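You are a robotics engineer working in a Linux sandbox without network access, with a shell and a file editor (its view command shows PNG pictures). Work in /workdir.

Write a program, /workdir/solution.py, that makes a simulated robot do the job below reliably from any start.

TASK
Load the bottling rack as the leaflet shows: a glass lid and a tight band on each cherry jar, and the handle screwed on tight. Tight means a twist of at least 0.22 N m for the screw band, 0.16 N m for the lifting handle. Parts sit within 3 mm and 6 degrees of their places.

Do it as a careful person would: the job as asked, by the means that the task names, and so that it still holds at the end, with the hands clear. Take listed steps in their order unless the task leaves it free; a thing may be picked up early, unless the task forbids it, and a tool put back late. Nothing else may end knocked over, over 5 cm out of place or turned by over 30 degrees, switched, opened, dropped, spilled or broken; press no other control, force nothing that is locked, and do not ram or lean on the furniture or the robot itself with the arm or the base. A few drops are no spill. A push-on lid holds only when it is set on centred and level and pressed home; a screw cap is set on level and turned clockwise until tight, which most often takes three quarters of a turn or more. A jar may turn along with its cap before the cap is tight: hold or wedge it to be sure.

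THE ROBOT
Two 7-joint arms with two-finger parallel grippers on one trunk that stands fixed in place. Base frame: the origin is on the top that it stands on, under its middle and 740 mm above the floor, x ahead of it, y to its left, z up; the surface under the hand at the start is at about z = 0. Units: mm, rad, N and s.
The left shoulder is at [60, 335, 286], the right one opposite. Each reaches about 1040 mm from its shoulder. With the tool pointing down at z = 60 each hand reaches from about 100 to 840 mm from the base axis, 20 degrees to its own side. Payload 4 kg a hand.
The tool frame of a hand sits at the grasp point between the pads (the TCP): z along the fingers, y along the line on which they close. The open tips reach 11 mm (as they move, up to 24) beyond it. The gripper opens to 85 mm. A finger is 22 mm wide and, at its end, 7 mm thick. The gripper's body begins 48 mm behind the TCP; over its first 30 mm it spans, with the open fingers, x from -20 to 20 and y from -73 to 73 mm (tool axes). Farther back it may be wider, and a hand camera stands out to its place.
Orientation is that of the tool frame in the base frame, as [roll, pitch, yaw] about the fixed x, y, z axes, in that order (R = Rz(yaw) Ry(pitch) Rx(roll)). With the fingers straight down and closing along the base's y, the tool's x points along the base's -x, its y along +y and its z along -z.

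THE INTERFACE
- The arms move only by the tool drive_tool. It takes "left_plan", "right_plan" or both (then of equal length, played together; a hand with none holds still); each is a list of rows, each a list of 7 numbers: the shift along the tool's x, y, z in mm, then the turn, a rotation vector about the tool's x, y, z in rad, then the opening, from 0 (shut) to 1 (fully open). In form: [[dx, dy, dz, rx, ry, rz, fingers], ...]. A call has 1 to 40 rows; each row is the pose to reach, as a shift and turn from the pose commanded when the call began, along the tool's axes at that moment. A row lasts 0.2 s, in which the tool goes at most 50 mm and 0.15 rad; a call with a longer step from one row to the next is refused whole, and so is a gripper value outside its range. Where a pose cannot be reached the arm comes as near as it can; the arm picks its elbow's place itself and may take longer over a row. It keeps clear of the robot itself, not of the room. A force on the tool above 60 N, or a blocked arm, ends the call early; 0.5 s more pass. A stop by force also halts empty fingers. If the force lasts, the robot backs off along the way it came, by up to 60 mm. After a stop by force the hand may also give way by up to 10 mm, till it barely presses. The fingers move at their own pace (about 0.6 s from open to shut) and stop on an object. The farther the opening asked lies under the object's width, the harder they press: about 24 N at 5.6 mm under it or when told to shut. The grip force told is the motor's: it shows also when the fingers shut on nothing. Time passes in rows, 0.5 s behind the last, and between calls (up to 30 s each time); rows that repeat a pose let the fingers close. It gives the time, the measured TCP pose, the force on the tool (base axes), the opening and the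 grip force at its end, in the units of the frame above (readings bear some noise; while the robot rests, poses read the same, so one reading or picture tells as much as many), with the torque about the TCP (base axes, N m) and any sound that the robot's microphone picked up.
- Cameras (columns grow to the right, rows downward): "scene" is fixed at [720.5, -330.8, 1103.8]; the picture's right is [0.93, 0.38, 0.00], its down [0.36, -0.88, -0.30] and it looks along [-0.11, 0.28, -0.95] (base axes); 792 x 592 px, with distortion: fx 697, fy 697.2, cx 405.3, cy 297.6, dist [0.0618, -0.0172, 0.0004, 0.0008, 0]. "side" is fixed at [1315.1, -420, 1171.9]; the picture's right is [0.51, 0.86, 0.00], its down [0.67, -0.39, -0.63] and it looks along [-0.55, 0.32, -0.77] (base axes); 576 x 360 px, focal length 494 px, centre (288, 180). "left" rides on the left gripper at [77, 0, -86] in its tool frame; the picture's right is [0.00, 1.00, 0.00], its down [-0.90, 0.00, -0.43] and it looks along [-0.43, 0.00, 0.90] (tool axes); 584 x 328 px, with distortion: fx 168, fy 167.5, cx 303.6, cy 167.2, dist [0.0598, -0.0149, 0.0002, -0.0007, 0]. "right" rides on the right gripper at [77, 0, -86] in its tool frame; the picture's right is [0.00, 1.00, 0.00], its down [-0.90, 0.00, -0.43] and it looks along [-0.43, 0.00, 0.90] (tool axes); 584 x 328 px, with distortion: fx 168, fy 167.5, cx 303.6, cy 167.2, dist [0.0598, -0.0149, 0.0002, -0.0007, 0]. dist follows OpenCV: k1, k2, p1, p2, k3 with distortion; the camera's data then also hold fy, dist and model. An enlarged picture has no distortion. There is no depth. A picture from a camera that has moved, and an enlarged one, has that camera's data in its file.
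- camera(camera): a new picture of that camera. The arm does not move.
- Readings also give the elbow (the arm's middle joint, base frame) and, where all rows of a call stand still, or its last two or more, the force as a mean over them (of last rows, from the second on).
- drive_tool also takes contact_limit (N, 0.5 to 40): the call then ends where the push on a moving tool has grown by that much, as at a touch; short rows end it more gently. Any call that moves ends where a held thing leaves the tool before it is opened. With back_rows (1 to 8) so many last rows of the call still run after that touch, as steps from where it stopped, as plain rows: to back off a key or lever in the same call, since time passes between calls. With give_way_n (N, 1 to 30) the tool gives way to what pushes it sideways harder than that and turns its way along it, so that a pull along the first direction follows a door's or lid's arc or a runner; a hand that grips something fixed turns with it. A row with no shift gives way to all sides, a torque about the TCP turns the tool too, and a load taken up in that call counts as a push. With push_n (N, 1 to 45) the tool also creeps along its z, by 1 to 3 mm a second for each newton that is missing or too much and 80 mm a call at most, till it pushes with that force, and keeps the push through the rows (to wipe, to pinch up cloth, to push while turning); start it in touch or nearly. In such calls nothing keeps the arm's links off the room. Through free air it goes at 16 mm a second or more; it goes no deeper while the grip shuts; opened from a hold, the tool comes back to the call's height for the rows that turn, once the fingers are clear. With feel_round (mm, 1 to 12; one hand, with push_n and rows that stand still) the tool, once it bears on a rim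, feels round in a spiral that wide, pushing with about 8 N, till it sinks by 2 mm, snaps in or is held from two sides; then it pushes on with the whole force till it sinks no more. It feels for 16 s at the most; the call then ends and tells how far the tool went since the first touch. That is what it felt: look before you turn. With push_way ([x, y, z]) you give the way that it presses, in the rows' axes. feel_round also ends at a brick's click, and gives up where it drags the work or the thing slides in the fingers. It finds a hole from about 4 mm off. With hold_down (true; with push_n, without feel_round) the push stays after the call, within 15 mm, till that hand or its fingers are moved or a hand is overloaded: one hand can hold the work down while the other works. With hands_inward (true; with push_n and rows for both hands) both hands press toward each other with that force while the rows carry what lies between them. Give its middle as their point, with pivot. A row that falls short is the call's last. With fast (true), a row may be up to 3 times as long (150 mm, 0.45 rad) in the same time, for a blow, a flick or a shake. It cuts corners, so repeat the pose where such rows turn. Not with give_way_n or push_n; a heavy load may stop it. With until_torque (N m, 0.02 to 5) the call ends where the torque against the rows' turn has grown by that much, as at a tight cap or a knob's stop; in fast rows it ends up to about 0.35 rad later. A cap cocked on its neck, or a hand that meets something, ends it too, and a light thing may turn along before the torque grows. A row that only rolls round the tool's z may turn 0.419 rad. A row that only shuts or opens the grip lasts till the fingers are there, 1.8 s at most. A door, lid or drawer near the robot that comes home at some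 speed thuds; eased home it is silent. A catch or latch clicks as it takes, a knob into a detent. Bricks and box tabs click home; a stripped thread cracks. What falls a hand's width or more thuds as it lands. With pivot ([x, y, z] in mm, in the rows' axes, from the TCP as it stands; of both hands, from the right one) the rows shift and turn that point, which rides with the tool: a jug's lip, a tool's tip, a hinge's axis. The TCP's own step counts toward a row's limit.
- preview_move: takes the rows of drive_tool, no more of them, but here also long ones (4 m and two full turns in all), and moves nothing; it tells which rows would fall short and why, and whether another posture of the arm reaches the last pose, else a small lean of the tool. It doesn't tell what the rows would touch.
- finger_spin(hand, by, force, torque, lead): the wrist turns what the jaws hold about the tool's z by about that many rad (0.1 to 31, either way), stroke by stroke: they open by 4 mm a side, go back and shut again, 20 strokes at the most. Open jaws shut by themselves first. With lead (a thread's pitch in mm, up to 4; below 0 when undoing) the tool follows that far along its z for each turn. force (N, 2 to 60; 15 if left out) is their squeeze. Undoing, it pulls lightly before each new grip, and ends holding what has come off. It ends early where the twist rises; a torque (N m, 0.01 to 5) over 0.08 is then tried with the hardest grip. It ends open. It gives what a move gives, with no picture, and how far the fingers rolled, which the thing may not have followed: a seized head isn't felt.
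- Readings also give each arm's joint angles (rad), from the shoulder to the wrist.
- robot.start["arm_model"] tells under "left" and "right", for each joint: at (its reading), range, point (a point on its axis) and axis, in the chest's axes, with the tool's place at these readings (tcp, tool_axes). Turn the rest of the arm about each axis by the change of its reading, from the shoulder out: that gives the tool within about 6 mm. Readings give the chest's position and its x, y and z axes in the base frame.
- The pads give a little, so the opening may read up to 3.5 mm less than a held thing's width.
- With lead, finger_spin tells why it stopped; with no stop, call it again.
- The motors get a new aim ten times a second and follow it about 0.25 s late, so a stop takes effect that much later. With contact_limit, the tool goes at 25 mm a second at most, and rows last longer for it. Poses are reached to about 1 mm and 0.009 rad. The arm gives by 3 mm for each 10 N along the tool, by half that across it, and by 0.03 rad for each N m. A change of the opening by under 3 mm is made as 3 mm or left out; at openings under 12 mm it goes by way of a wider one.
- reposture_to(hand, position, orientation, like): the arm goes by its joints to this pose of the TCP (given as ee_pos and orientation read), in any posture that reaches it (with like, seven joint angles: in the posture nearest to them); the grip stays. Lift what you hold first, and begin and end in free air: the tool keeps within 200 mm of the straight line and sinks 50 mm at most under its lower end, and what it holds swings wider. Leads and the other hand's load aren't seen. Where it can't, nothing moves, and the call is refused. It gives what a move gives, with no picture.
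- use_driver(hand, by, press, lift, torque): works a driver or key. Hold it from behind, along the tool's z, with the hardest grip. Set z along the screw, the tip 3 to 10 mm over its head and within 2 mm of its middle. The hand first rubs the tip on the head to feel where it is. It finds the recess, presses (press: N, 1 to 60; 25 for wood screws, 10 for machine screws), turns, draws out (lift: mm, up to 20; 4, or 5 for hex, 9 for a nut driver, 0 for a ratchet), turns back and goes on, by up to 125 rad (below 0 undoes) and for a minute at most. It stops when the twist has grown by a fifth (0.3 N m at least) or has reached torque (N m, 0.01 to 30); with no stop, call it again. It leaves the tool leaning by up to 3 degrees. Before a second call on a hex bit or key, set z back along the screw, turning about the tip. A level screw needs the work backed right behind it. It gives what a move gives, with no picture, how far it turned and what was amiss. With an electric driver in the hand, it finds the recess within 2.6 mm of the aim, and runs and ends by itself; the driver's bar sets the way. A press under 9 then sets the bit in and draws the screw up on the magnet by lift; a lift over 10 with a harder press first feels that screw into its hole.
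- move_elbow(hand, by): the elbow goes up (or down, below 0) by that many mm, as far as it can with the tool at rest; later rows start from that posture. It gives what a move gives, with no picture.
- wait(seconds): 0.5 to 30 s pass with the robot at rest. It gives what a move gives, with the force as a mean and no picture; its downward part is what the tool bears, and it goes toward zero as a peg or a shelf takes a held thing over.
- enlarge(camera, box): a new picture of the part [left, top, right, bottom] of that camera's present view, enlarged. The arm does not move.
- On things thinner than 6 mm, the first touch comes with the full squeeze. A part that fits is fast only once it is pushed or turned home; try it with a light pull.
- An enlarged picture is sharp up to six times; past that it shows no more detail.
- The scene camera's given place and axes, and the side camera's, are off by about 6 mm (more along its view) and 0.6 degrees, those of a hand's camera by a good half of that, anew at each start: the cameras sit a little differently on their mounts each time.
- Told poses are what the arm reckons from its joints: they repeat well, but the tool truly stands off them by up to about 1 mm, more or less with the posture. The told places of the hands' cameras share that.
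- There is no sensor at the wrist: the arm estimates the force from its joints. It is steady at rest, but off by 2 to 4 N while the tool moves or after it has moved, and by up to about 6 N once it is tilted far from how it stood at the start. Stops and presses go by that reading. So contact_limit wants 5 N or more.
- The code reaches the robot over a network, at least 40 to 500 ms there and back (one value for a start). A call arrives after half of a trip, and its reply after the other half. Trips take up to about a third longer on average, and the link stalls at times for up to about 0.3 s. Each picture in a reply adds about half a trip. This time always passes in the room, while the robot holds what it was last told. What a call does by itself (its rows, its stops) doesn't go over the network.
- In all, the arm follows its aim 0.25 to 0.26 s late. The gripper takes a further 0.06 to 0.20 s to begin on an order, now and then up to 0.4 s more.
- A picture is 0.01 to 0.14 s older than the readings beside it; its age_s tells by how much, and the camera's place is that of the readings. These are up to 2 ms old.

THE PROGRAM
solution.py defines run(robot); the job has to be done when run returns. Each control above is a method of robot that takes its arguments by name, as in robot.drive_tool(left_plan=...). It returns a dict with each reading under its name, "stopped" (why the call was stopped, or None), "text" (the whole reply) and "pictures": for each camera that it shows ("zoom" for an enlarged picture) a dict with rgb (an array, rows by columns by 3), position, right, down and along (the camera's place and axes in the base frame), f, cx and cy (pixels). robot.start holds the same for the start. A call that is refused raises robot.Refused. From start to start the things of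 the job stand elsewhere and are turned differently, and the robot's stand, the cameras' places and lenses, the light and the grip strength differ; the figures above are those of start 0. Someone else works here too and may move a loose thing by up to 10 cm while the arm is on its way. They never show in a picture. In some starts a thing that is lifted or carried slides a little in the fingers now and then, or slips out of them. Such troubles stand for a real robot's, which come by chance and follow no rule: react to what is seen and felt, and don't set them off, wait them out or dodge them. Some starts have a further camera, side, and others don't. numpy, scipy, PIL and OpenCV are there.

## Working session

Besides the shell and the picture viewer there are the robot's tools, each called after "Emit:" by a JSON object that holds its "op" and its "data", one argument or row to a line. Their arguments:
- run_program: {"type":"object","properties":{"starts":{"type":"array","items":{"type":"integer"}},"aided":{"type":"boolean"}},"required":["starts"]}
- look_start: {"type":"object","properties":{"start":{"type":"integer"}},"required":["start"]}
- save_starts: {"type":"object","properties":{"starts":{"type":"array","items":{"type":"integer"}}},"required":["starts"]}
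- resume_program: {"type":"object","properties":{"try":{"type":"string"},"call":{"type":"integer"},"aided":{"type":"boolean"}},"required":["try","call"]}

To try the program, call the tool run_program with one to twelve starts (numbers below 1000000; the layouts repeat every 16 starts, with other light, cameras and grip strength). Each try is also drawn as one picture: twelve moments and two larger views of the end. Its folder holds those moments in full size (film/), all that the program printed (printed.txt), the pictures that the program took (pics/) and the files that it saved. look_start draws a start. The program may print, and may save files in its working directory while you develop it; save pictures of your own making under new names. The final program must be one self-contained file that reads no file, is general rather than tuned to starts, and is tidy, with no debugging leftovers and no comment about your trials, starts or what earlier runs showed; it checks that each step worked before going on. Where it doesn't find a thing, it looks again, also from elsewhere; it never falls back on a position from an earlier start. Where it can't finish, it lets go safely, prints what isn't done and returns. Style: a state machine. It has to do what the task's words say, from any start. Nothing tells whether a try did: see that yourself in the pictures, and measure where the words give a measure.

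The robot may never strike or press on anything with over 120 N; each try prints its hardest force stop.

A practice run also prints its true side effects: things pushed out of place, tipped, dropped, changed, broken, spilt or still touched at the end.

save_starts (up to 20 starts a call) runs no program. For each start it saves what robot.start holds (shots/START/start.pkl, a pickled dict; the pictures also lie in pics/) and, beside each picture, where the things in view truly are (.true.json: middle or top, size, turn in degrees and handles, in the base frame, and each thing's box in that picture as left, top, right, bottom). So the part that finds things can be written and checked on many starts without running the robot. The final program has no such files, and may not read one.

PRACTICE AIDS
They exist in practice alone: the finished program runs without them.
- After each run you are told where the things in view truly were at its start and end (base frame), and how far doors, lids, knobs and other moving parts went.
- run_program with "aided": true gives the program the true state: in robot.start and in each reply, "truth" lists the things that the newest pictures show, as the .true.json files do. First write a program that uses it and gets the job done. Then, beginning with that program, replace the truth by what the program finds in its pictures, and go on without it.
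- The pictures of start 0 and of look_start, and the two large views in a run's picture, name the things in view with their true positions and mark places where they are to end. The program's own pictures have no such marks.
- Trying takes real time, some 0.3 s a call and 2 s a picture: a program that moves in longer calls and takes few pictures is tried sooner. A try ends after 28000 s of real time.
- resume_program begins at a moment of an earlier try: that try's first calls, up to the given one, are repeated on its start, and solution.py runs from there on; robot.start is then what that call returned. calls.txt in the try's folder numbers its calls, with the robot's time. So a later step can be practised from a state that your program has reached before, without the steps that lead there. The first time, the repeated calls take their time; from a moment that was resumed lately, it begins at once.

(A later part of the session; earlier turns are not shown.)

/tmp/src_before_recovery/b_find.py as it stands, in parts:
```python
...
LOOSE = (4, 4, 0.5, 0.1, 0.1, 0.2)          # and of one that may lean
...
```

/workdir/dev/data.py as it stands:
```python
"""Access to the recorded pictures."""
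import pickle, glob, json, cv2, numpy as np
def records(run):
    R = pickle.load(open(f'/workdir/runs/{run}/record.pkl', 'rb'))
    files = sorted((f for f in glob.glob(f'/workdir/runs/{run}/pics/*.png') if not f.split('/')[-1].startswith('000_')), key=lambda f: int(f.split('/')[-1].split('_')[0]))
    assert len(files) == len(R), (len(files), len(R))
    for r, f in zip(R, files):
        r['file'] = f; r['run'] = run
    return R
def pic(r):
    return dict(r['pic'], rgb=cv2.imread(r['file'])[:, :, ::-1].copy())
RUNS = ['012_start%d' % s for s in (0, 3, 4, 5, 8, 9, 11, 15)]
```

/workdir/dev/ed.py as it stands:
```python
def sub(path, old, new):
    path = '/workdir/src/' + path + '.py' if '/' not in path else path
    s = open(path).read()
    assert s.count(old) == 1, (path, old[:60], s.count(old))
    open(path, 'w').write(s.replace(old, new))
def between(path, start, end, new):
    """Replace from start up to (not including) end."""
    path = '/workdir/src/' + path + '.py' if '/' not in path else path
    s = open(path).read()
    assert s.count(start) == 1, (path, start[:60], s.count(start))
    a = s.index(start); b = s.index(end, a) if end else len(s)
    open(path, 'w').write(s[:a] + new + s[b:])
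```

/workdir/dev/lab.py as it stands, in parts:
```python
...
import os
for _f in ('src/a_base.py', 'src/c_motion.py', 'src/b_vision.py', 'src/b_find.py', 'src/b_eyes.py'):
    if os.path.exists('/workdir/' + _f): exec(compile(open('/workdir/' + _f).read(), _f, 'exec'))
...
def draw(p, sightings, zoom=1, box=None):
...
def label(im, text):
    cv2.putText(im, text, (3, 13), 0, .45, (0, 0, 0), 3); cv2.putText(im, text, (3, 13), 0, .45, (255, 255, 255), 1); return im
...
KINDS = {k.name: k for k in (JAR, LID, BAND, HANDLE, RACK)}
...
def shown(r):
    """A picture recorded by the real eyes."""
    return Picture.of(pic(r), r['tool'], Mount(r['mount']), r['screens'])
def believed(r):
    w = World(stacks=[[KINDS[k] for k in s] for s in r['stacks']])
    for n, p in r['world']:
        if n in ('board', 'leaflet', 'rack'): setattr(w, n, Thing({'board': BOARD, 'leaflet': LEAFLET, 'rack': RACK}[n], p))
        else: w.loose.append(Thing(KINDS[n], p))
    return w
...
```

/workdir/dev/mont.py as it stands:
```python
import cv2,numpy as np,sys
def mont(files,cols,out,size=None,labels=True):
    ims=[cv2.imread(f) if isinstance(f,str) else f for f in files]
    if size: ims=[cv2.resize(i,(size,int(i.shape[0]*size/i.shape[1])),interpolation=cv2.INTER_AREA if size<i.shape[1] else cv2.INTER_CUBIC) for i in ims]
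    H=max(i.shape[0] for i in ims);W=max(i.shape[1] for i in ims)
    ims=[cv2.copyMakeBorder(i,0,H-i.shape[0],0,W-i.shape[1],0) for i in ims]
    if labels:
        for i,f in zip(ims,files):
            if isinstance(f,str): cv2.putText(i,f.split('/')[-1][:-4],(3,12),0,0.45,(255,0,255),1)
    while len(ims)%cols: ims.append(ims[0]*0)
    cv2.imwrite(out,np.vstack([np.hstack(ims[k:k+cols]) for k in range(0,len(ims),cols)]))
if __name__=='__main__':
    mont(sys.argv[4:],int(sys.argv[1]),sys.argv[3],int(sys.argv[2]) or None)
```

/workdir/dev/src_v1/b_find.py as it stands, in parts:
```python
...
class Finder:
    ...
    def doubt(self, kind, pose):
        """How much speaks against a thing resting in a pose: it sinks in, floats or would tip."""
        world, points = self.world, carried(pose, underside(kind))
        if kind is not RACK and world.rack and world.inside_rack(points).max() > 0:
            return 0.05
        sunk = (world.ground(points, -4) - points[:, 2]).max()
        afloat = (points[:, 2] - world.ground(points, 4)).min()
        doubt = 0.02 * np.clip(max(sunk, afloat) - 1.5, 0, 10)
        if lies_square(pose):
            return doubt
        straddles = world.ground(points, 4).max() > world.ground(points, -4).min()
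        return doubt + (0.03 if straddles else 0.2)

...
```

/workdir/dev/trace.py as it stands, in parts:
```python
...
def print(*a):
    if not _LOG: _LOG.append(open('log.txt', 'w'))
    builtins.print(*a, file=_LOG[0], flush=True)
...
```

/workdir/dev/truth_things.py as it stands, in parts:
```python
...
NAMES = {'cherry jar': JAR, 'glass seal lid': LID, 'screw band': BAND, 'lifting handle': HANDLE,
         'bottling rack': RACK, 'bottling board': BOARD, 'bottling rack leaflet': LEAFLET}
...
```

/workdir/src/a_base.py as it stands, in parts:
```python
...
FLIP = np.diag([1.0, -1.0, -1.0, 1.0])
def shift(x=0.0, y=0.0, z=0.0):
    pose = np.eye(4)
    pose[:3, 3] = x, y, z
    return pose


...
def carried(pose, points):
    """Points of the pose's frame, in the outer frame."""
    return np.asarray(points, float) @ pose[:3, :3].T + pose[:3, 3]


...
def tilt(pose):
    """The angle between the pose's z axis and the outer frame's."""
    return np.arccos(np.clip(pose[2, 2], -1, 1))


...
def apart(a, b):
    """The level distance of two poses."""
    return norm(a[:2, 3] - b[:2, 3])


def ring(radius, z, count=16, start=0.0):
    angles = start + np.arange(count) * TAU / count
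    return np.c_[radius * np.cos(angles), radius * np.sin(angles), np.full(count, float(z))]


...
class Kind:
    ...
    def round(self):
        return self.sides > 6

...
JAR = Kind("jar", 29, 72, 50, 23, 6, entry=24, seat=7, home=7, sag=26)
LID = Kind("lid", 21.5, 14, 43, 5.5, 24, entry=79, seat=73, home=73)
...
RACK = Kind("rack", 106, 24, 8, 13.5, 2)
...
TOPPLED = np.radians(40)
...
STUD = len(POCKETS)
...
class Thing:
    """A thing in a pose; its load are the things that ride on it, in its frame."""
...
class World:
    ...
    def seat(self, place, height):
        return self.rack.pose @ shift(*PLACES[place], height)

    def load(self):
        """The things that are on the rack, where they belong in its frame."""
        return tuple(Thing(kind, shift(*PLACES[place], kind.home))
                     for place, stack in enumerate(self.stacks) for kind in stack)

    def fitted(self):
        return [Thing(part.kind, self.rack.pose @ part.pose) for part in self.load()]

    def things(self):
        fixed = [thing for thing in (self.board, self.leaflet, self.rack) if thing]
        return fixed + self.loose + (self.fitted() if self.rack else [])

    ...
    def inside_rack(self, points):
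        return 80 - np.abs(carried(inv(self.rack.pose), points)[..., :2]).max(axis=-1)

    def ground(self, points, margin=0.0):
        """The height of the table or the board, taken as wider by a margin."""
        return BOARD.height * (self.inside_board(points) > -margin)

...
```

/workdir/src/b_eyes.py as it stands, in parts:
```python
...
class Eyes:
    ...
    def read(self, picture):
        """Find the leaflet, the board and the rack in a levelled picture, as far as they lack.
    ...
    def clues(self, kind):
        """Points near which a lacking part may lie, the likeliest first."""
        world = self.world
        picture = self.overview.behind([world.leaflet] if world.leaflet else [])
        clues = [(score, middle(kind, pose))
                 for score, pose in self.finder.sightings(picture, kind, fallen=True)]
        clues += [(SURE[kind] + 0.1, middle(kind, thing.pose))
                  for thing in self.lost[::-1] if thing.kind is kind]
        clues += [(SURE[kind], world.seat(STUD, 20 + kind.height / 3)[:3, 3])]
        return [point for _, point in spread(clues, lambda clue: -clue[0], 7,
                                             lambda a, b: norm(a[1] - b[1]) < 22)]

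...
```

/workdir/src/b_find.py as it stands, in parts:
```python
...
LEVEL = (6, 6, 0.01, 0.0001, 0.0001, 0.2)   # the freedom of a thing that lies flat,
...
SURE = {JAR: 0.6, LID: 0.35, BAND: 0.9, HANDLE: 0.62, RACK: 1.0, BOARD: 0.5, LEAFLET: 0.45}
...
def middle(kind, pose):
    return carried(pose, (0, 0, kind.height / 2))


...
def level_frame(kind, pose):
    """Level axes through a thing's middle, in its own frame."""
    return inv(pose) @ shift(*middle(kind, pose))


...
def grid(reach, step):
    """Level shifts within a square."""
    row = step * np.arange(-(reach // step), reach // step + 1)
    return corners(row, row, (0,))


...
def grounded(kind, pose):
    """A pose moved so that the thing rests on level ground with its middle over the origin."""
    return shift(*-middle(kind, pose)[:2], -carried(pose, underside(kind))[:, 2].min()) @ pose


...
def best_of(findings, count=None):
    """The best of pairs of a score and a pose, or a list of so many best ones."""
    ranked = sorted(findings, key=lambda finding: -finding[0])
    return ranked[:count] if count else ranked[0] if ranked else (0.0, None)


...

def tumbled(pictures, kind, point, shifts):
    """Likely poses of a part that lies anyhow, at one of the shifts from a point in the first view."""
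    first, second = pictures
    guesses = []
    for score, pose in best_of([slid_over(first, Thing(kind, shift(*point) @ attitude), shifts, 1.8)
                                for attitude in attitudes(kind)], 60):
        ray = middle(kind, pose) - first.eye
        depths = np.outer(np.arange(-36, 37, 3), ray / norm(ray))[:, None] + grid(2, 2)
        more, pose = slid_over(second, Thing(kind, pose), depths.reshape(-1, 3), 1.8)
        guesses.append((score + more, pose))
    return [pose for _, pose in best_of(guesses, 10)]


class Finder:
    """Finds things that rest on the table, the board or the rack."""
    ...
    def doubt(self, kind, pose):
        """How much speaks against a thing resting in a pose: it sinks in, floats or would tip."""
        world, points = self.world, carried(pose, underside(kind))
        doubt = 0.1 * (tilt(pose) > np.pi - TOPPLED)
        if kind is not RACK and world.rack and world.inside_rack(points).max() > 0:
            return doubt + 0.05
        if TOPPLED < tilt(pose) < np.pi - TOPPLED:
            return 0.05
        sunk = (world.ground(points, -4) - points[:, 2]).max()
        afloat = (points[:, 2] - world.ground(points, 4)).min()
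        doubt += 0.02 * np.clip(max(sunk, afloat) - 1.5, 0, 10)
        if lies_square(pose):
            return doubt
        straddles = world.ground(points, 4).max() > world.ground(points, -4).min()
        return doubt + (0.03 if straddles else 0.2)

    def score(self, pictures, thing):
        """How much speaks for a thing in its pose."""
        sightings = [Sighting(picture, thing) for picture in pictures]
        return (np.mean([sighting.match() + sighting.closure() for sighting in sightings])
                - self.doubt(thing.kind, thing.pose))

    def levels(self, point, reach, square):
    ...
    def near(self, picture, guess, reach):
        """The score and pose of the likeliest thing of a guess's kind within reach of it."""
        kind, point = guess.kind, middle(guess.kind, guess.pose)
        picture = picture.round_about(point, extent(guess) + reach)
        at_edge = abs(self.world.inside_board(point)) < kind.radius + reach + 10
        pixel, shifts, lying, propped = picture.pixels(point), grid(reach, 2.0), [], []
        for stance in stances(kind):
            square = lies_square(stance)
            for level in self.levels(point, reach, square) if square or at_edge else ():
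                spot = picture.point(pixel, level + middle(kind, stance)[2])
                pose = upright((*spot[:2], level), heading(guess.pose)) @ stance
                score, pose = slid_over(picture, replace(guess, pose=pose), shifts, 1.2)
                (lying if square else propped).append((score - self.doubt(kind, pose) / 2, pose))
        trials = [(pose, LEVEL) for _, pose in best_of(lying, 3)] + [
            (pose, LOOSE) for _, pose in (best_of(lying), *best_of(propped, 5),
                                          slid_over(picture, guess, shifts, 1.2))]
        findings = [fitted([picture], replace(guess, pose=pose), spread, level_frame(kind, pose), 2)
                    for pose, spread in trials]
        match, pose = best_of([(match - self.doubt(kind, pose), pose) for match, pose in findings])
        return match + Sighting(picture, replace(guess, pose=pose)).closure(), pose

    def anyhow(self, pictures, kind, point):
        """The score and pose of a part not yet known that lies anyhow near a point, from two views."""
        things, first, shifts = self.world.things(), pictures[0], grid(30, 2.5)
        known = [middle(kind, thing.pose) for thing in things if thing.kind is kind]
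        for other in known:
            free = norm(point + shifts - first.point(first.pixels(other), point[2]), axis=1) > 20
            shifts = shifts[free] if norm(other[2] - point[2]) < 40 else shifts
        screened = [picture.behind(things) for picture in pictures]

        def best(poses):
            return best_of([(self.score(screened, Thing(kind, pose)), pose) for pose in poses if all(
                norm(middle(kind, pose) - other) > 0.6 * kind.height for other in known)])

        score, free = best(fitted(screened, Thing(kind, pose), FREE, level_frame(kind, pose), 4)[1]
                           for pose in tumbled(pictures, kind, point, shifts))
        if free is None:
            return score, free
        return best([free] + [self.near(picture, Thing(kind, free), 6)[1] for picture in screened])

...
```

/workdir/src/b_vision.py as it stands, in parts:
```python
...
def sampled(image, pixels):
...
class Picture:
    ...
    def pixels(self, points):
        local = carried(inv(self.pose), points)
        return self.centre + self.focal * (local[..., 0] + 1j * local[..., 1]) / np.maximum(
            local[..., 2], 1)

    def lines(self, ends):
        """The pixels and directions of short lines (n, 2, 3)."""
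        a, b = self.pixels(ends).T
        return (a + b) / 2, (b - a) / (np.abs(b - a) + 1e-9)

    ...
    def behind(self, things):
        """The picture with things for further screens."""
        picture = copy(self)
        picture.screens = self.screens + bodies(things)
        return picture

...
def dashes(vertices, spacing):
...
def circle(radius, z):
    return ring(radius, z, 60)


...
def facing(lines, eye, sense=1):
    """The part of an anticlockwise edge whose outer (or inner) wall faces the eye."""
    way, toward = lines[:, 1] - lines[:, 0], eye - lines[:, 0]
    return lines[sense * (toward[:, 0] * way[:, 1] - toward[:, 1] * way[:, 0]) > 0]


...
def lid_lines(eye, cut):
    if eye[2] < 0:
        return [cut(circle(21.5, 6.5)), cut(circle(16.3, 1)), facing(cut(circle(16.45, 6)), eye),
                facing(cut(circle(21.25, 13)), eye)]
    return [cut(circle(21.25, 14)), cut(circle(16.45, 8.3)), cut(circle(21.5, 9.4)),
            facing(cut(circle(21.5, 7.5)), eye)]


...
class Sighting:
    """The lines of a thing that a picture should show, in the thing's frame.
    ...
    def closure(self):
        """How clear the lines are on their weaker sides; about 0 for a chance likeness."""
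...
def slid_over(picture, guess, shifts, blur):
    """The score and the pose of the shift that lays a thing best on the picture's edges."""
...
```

```bash
cd /workdir; cat > /tmp/e.py <<'EOF'
exec(open('/workdir/dev/ed.py').read())
sub('b_eyes', '''        clues += [(SURE[kind] + 0.1, middle(kind, thing.pose))
                  for thing in self.lost[::-1] if thing.kind is kind]
        clues += [(SURE[kind], world.seat(STUD, 20 + kind.height / 3)[:3, 3])]
''', '''        points = [middle(kind, thing.pose) for thing in self.lost[::-1] if thing.kind is kind]
        points.append(world.seat(STUD, 20 + kind.height / 3)[:3, 3])
        clues += [(0 if kind is JAR else SURE[kind] + 0.1, point) for point in points]
''')
sub('b_find', 'pictures[0], grid(30, 2.5)', 'pictures[0], grid(35, 2.5)')
EOF
python3 /tmp/e.py
cat > dev/f5.py <<'EOF'
exec(open('/workdir/dev/lab.py').read())
for run in sys.argv[1:]:
    out = {}
    for i, r in enumerate(records(run)):
        if r['tag'] == 'look' and r['kind'] in ('lid', 'band') and r['truth']:
            kind = KINDS[r['kind']]; r['world'] = [x for x in r['world'] if x[0] != 'junk']; w = believed(r)
            T = [t for t in r['truth'] if NAMES.get(t['name']) is kind]
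            t = min(T, key=lambda t: norm(np.array(t['centre']) - r['guess'][:3, 3]))
            p = shown(r).behind(x for x in w.things() if apart(x.pose, r['guess']) > 1)
            F = Finder(w); s, pose = F.near(p, Thing(kind, r['guess']), r['reach'])
            other = grounded(kind, FLIP if tilt(pose) < 1.5 else shift()); c = middle(kind, pose)
            other = shift(*c[:2], w.ground(c)) @ other
            _, other = slid_over(p, Thing(kind, other), grid(4, 1), .8); _, other = fitted([p], Thing(kind, other), LEVEL, shift(), 2)
            out.setdefault(kind.name, []).append('%s%.2f/%.2f' % ('' if abs(np.degrees(tilt(pose)) - t['tilt']) < 6 else '!!(%.0f/%d)' % (np.degrees(tilt(pose)), t['tilt']), s, F.score([p], Thing(kind, other))) + ('u' if t['tilt'] > 90 else ''))
    for k, v in out.items(): print(run, k, ' '.join(v), flush=True)
EOF
export OMP_NUM_THREADS=1; python3 dev/f5.py 015_start{12,13,2,6,7} > /tmp/o1 & python3 dev/f5.py 015_start1 018_start{16,22,29,4} > /tmp/o2; wait; cat /tmp/o1 /tmp/o2
```

```text
015_start12 lid 1.48/0.56 1.58/0.39 1.38/0.55 1.46/0.32 1.23/0.58 1.43/0.31 !!(4/22)0.74/0.50 !!(5/22)1.07/0.74 !!(6/22)1.05/0.62 !!(6/22)1.11/0.66 !!(11/22)0.94/0.37 1.23/0.60 1.34/0.39 1.40/0.36 1.27/0.45 1.39/0.38 !!(0/180)0.84/0.90u !!(0/180)0.72/0.73u 0.77/0.85u 0.69/0.68u !!(5/166)0.67/0.60u !!(4/166)0.78/0.49u !!(0/180)0.89/1.05u !!(0/180)0.86/0.79u !!(0/180)0.70/0.70u !!(10/165)0.60/0.43u !!(4/165)0.83/0.45u 1.10/0.87u !!(0/180)0.87/0.77u 0.70/0.65u !!(10/163)1.01/0.36u !!(9/163)0.95/0.38u !!(12/163)0.96/0.46u !!(8/163)0.94/0.37u !!(10/163)0.99/0.43u !!(10/163)0.96/0.37u !!(11/163)0.93/0.44u !!(9/163)0.97/0.35u !!(9/163)0.95/0.42u !!(8/163)0.89/0.41u !!(10/163)0.81/0.25u !!(8/163)0.92/0.26u
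015_start13 lid 1.38/0.59 1.39/0.45 1.42/0.66 1.33/0.67 1.47/0.44 1.28/0.43 1.49/0.45 1.05/0.36 1.37/0.25 0.94/0.80 1.25/0.61 1.44/0.56 0.99/0.57 1.21/0.31 1.16/0.74 1.31/0.49 1.43/0.33
015_start13 band 1.77/0.72 1.69/0.78 1.75/0.49 1.82/0.36 1.59/0.49 1.73/0.69 1.65/0.72 1.73/0.47 1.54/0.45 1.61/0.51 1.37/0.75 1.47/0.77 1.55/0.41 1.56/0.37 1.70/0.06 1.45/0.42 1.66/0.71 1.59/0.74
015_start2 lid 1.18/0.55 1.41/0.42 1.06/0.44 1.33/0.53 0.73/0.39 1.12/0.34 0.85/0.42 1.14/0.41
015_start2 band 1.73/0.68 1.62/0.85 1.58/0.49 1.70/0.50 1.53/0.73 1.35/0.71 1.61/0.63 1.28/0.60 1.73/0.37 1.77/0.36 1.75/0.35 1.73/0.75 1.58/0.82 1.72/0.11 1.66/0.06 1.47/0.54 1.66/0.86 1.49/0.82
015_start6 lid 1.09/0.39 1.37/0.55 1.15/0.39 1.33/0.40 0.81/0.31 1.24/0.37 1.11/0.38 0.04/-0.04 1.21/0.39 1.38/0.53
015_start6 band 1.77/0.62 1.73/0.51 1.81/0.69 1.57/0.54 1.75/0.68 1.67/0.77 1.81/0.50 1.81/0.28 1.37/0.50 1.69/0.78 1.38/0.72 1.58/0.36 1.63/0.10 1.36/0.62 1.78/0.65 1.70/0.62
015_start7 lid 1.39/0.46 1.46/0.38 1.45/0.35 0.48/0.41 1.18/0.33 1.35/0.29 1.23/0.45 1.25/0.45 1.26/0.60 0.91/0.54 1.40/0.53 1.11/0.51 1.44/0.49
015_start7 band 1.72/0.90 1.53/0.74 1.43/0.61 1.54/0.64 1.52/0.69 1.68/0.67 1.57/0.78 1.74/0.45 1.79/0.41 1.47/0.71 1.72/0.73 1.64/0.82 1.60/0.44 1.65/0.41 1.62/0.45 1.68/0.75 1.46/0.73
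015_start1 lid 0.63/0.45 1.04/0.43 0.82/0.29 1.30/0.30 1.06/0.36 1.22/0.44 0.90/0.34 1.16/0.47
015_start1 band 1.02/0.62 1.10/0.58 1.77/0.38 1.79/0.59 1.57/0.48 1.57/0.74 1.21/0.70 1.47/0.51 1.61/0.01 1.62/0.68 1.63/0.79 1.48/0.76 1.36/0.30 1.27/0.22 0.93/0.64 1.44/0.80 1.00/0.62
018_start16 lid 1.48/0.59 1.52/0.40 1.33/0.66 1.48/0.50 1.12/0.37 1.32/0.39 1.16/0.29 1.31/0.09 0.49/0.40 0.68/0.38 1.34/0.30
018_start16 band 1.71/0.72 1.31/0.72 1.39/0.79 1.67/0.80 1.25/0.73 1.57/0.71 1.04/0.60 1.57/0.23 1.58/0.13 1.57/0.64 1.59/0.80 1.42/0.71 1.47/0.10 1.52/-0.00 1.51/0.65 1.52/0.77 1.52/0.79
018_start22 lid 0.90/0.41 1.26/0.29 0.95/0.35 1.18/0.33 1.19/0.62 1.44/0.46 0.59/0.41 1.26/0.36
018_start22 band 1.39/0.72 1.51/0.76 1.81/0.59 1.60/0.66 1.85/0.63 1.76/0.86 1.64/0.81 1.82/0.69 1.82/0.70 1.67/0.73 1.68/0.74 1.38/0.78 1.81/0.07 1.81/0.00 1.86/0.69 1.78/0.69 1.44/0.76
018_start29 lid 1.30/0.48 1.38/0.55 1.21/0.64 1.09/0.66 1.25/0.48 1.27/0.42 1.40/0.43 0.90/0.28 1.24/0.18 0.69/0.54 0.93/0.56 1.26/0.55 1.01/0.52 1.10/0.40 1.08/0.60 1.20/0.63 1.39/0.49
018_start29 band 1.76/0.70 1.58/0.72 1.75/0.67 1.85/0.59 1.63/0.45 1.65/0.77 1.34/0.76 1.70/0.51 1.41/0.54 1.42/0.47 1.76/0.66 1.53/0.79 1.81/0.08 1.79/-0.00 1.63/0.53 1.77/0.64 1.70/0.76
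018_start4 lid 1.22/0.41 1.42/0.57 0.80/0.05 1.10/0.02 0.67/0.17 0.58/0.19 1.08/0.33 1.16/0.41 1.38/0.60 1.50/0.34 1.37/0.45 0.05/-0.07
```

```bash
cd /workdir; cat > dev/f6.py <<'EOF'
exec(open('/workdir/dev/lab.py').read())
ims=[]; data=[]
for run in ['015_start12','018_start4']:
    n=0
    for i, r in enumerate(records(run)):
        if r['tag'] in ('look','fallen') and r['kind'] == 'lid' and r['truth']:
            kind = LID; r['world'] = [x for x in r['world'] if x[0] != 'junk']; w = believed(r)
            T = [t for t in r['truth'] if NAMES.get(t['name']) is kind]
            t = min(T, key=lambda t: norm(np.array(t['centre']) - (r['guess'][:3, 3] if 'guess' in r else r['centre'])))
            n+=1
            if t['tilt'] not in (0,180) or t['tilt']==0 and n>2: continue
            p = shown(r); pose = shift(*t['centre'][:2], w.ground(np.array(t['centre']))) @ grounded(kind, FLIP if t['tilt'] else shift())
            _, pose = slid_over(p, Thing(kind, pose), grid(3, .5), .5); m, pose = fitted([p], Thing(kind, pose), LEVEL, shift(), 1)
            s = Sighting(p, Thing(kind, pose)); 
            a = draw(p, [s], 3, 310); s.lines = s.lines[::40]; data.append((r, pose, t['tilt']))
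            b = draw(p, [Sighting(p, Thing(kind, pose))], 3, 310)
            import copy as _c
            circ = cv2.circle; cv2.circle = lambda *a, **k: None; raw = draw(p, [Sighting(p, Thing(kind, pose))], 3, 310); cv2.circle = circ
            ims += [label(raw, f'{run[4:]} {i} {t["tilt"]}'), label(a, '%.2f' % m)]
mont(ims[:30], 6, '/tmp/m.png'); pickle.dump(data, open('/tmp/flip.pkl', 'wb')); print(len(ims))
EOF
OMP_NUM_THREADS=1 python3 dev/f6.py
```

```text
32
```

View /tmp/m.png

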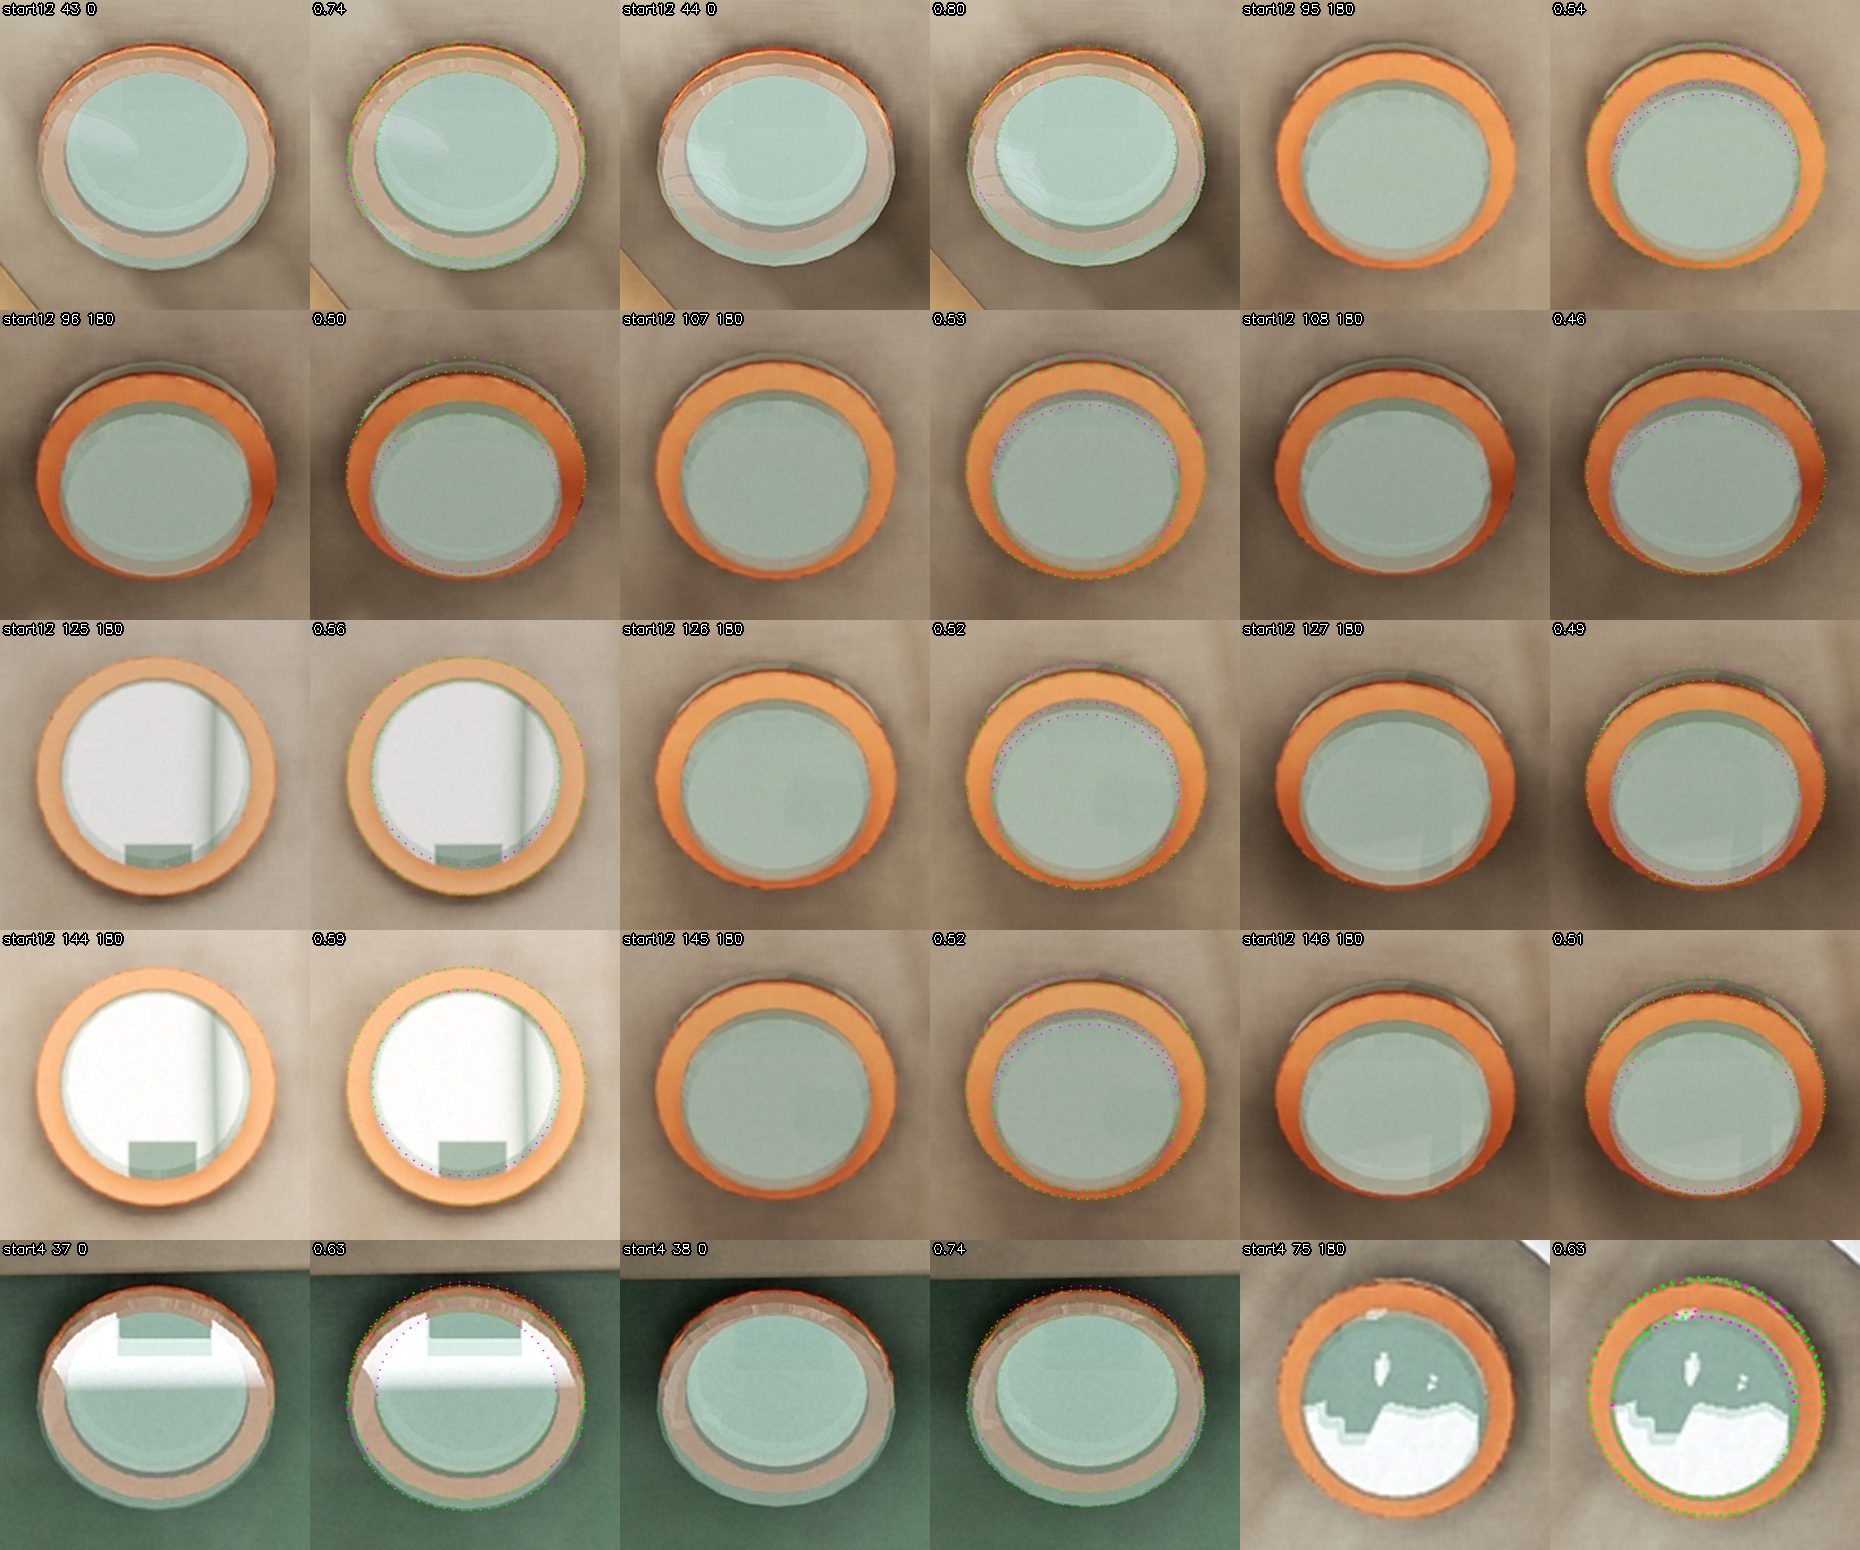

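```bash
cd /workdir; cat > dev/f7.py <<'EOF'
exec(open('/workdir/dev/lab.py').read())
data=[(shown(r),pose) for r,pose,t in pickle.load(open('/tmp/flip.pkl','rb')) if t==180]
def val(r,z,sense):
    v=[]
    for p,pose in data:
        eye=carried(inv(pose),p.eye); L=dashes(circle(r,z),1.7)
        if sense: L=facing(L,eye,sense)
        if not len(L): continue
        px,w=p.lines(carried(pose,L)); e=(sampled(p.edges,px)[0]*np.conj(w)**2).real; v.append(np.mean(np.maximum(e,0)))
    return np.mean(v)
for name,rs,zs,sense in [('near inner',np.arange(15.5,17.6,.25),np.arange(2,10,.5),1),('far inner',np.arange(15,17.6,.25),np.arange(-1,10,.5),-1),('near outer',np.arange(20.5,22.1,.25),np.arange(4,11,.5),1),('far outer',np.arange(20.5,22.1,.25),np.arange(4,10,.5),-1),('rim',np.arange(20.5,22.1,.25),np.arange(11,16,.5),1)]:
    M=np.array([[val(r,z,sense) for z in zs] for r in rs]); k=np.unravel_index(M.argmax(),M.shape); print(name,rs[k[0]],zs[k[1]],M.max().round(1), M[k[0]].round(0))
def tint(p,pose):
    f=lambda pts: sampled(p.rgb,p.pixels(carried(pose,pts)))[0]
    a,b=f(ring(19.2,7.5,24)),f(ring(8,7.5,12))
    return np.median(np.log(a[:,0]/a[:,2]))-np.median(np.log(b[:,0]/b[:,2])), np.median(np.log(a[:,0]/a[:,2]))
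for run in ['015_start%d'%s for s in (12,13,2,6,7,1)]+['018_start%d'%s for s in (16,22,29,4)]+['012_start%d'%s for s in ()]:
    out={0:[],1:[]}
    for i, r in enumerate(records(run)):
        if r['tag'] in ('look','fallen') and r['kind'] == 'lid' and r['truth']:
            g=(r['guess'][:3, 3] if 'guess' in r else r['centre'])
            t = min([t for t in r['truth'] if NAMES.get(t['name']) is LID], key=lambda t: norm(np.array(t['centre']) - g))
            if norm(np.array(t['centre'])-g)>25: continue
            p=shown(r); pose=shift(*t['centre'])@(FLIP if t['tilt']>90 else shift())@shift(z=-7)
            _, pose = slid_over(p, Thing(LID, pose), grid(3, .5), .5)
            out[int(t['tilt']>90)].append(tint(p,pose))
    for k,v in out.items():
        if v: v=np.array(v); print(run,'down' if k else 'up',len(v),np.percentile(v[:,0],(0,50,100)),np.percentile(v[:,1],(0,50,100)))
EOF
OMP_NUM_THREADS=1 python3 dev/f7.py
```

```text
near inner 16.75 6.0 4.8 [4. 4. 4. 4. 4. 4. 5. 5. 5. 5. 5. 4. 4. 4. 3. 3.]
far inner 16.5 0.5 6.5 [5. 5. 6. 6. 6. 6. 5. 5. 5. 5. 5. 4. 4. 4. 3. 3. 2. 2. 2. 2. 2. 2.]
near outer 21.25 7.5 7.1 [3. 3. 4. 5. 5. 6. 7. 7. 7. 6. 6. 6. 6. 6.]
far outer 21.5 6.5 6.1 [4. 5. 5. 6. 6. 6. 6. 5. 4. 4. 4. 4.]
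rim 21.0 11.5 5.5 [5. 5. 5. 5. 4. 4. 4. 4. 4. 4.]
015_start12 up 16 [0.28 0.33 0.58] [0.24 0.31 0.55]
015_start12 down 26 [0.56 1.15 1.25] [0.57 1.09 1.21]
015_start13 up 17 [0.32 0.38 0.44] [0.25 0.31 0.35]
015_start2 up 8 [0.05 0.29 0.33] [0.07 0.29 0.31]
015_start6 up 9 [0.33 0.37 0.41] [0.27 0.33 0.35]
015_start7 up 13 [0.05 0.38 0.4 ] [0.04 0.35 0.39]
015_start1 up 8 [0.   0.34 0.36] [0.   0.32 0.35]
018_start16 up 17 [0.05 0.41 0.48] [0.06 0.41 0.48]
018_start22 up 14 [0.04 0.36 0.52] [0.04 0.34 0.46]
018_start29 up 23 [0.02 0.36 0.4 ] [0.01 0.37 0.41]
018_start4 up 13 [0.03 0.36 0.56] [0.01 0.31 0.45]
018_start4 down 2 [0.93 0.96 0.98] [0.88 0.9  0.91]
```

```bash
cd /workdir; cat > /tmp/e.py <<'EOF'
exec(open('/workdir/dev/ed.py').read())
sub('b_vision', '''        return [cut(circle(21.5, 6.5)), cut(circle(16.3, 1)), facing(cut(circle(16.45, 6)), eye),
                facing(cut(circle(21.25, 13)), eye)]
''', '''        return [cut(circle(21.4, 7)), facing(cut(circle(21.2, 13)), eye),
                facing(cut(circle(16.7, 6)), eye), facing(cut(circle(16.5, 0.7)), eye, -1)]
''')
sub('b_find', '''        doubt = 0.1 * (tilt(pose) > np.pi - TOPPLED)
        if kind is not RACK and world.rack and world.inside_rack(points).max() > 0:
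            return doubt + 0.05
        if TOPPLED < tilt(pose) < np.pi - TOPPLED:
            return 0.05
''', '''        if TOPPLED < tilt(pose) < np.pi - TOPPLED or (
                kind is not RACK and world.rack and world.inside_rack(points).max() > 0):
            return 0.05
''')
sub('b_find', 'doubt += 0.02 * np.clip', 'doubt = 0.02 * np.clip')
sub('b_find', '''        return (np.mean([sighting.match() + sighting.closure() for sighting in sightings])
                - self.doubt(thing.kind, thing.pose))
''', '''        return np.mean([sighting.match() + sighting.closure()
                        - wrong_side(sighting.picture, thing.kind, thing.pose)
                        for sighting in sightings]) - self.doubt(thing.kind, thing.pose)
''')
sub('b_find', 'def tumbled(', '''def wrong_side(picture, kind, pose):
    """How much speaks against the side that a lid shows: its seal looks paler through the glass."""
    if kind is not LID:
        return 0.0
    colours = [sampled(picture.rgb, picture.pixels(carried(pose, ring(radius, 7.5, 24))))[0] + 1
               for radius in (19.2, 8)]
    seal, glass = (np.median(np.log(colour[:, 0] / colour[:, 2])) for colour in colours)
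    return np.clip((seal - glass - 0.7) * np.sign(carried(inv(pose), picture.eye)[2]), 0, 0.4)


def tumbled(''')
between('b_find', '        trials = [', '    def anyhow', '''        loose = best_of(lying, 2) + best_of(propped, 5) + [slid_over(picture, guess, shifts, 1.2)]
        findings = [fitted([picture], replace(guess, pose=pose), spread, level_frame(kind, pose), 2)
                    for guesses, spread in ((best_of(lying, 4), LEVEL), (loose, LOOSE))
                    for _, pose in guesses]
        _, pose = best_of([(match - self.doubt(kind, pose) - wrong_side(picture, kind, pose), pose)
                           for match, pose in findings])
        return self.score([picture], replace(guess, pose=pose)), pose

''')
EOF
python3 /tmp/e.py; export OMP_NUM_THREADS=1; python3 dev/f5.py 015_start{12,13,7} | grep lid > /tmp/o1 & python3 dev/f3.py 4 16 29 | grep lid > /tmp/o2; wait; cat /tmp/o1 /tmp/o2
```

```text
015_start12 lid 1.48/0.13 1.57/-0.00 1.38/0.47 1.46/0.11 1.23/0.32 1.42/-0.03 !!(4/22)0.74/0.41 !!(5/22)1.07/0.81 !!(6/22)1.04/0.49 !!(6/22)1.11/0.57 !!(11/22)0.94/0.23 1.23/0.16 1.34/0.20 1.40/-0.02 1.27/0.12 1.39/-0.05 1.07/0.61u 1.07/0.31u 1.04/0.64u 1.11/0.31u !!(175/166)0.95/0.22u !!(174/166)0.78/0.30u !!(0/180)0.90/0.74u 1.04/0.74u 1.03/0.42u !!(174/165)0.86/0.17u !!(174/165)0.72/0.31u !!(0/180)0.88/0.88u 1.03/0.75u 1.07/0.37u !!(172/163)0.75/0.35u !!(171/163)0.68/0.36u !!(172/163)0.75/0.39u !!(171/163)0.76/0.40u !!(172/163)0.70/0.33u !!(172/163)0.75/0.38u !!(172/163)0.76/0.36u !!(172/163)0.70/0.33u !!(172/163)0.75/0.36u !!(172/163)0.73/0.36u !!(173/163)0.73/0.27u !!(173/163)0.59/0.45u
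015_start13 lid 1.38/0.22 1.38/0.11 1.42/0.22 1.33/0.23 1.47/0.04 1.28/0.17 1.49/0.05 1.05/0.15 1.37/0.14 0.94/0.47 1.25/0.17 1.43/0.02 0.99/0.26 1.21/0.08 1.16/0.33 1.31/0.09 1.43/-0.00
015_start7 lid 1.39/0.21 1.46/0.01 1.45/0.25 0.48/0.06 1.18/0.06 1.35/0.06 1.23/0.17 1.25/0.12 1.26/0.16 0.91/0.15 1.40/0.03 1.11/0.26 1.44/0.04
4 59 lid score 1.13 err [ 0.97 -0.9  -0.73] tilt 1/0 1.5s neg l 0.41 b 0.80
4 75 lid score 1.18 err [ 0.88 -1.31  0.  ] tilt 180/180 1.6s neg j 0.37 l 0.20 b 0.35 h 0.35
16 55 lid score 0.91 err [-0.1   0.42 -0.  ] tilt 0/0 1.2s neg l 0.17 b 0.27
16 70 lid score 1.11 err [-0.77 -0.01 -0.61] tilt 21/21 1.4s neg l 0.61 b 0.46
16 89 lid score 0.86 err [-0.68 -0.47 -0.  ] tilt 0/0 1.4s neg l 0.06 b 0.23
29 59 lid score 0.80 err [-0.74 -1.08 -0.  ] tilt 0/0 1.4s neg l 0.14 b 0.25
29 78 lid score 0.80 err [-0.23 -0.55 -3.4 ] tilt 6/0 1.3s neg j 0.16 l 0.21 b 0.27 h 0.29
29 97 lid score 1.28 err [-1.13  0.6  -0.62] tilt 41/40 1.3s neg l 0.24 b 0.49
```

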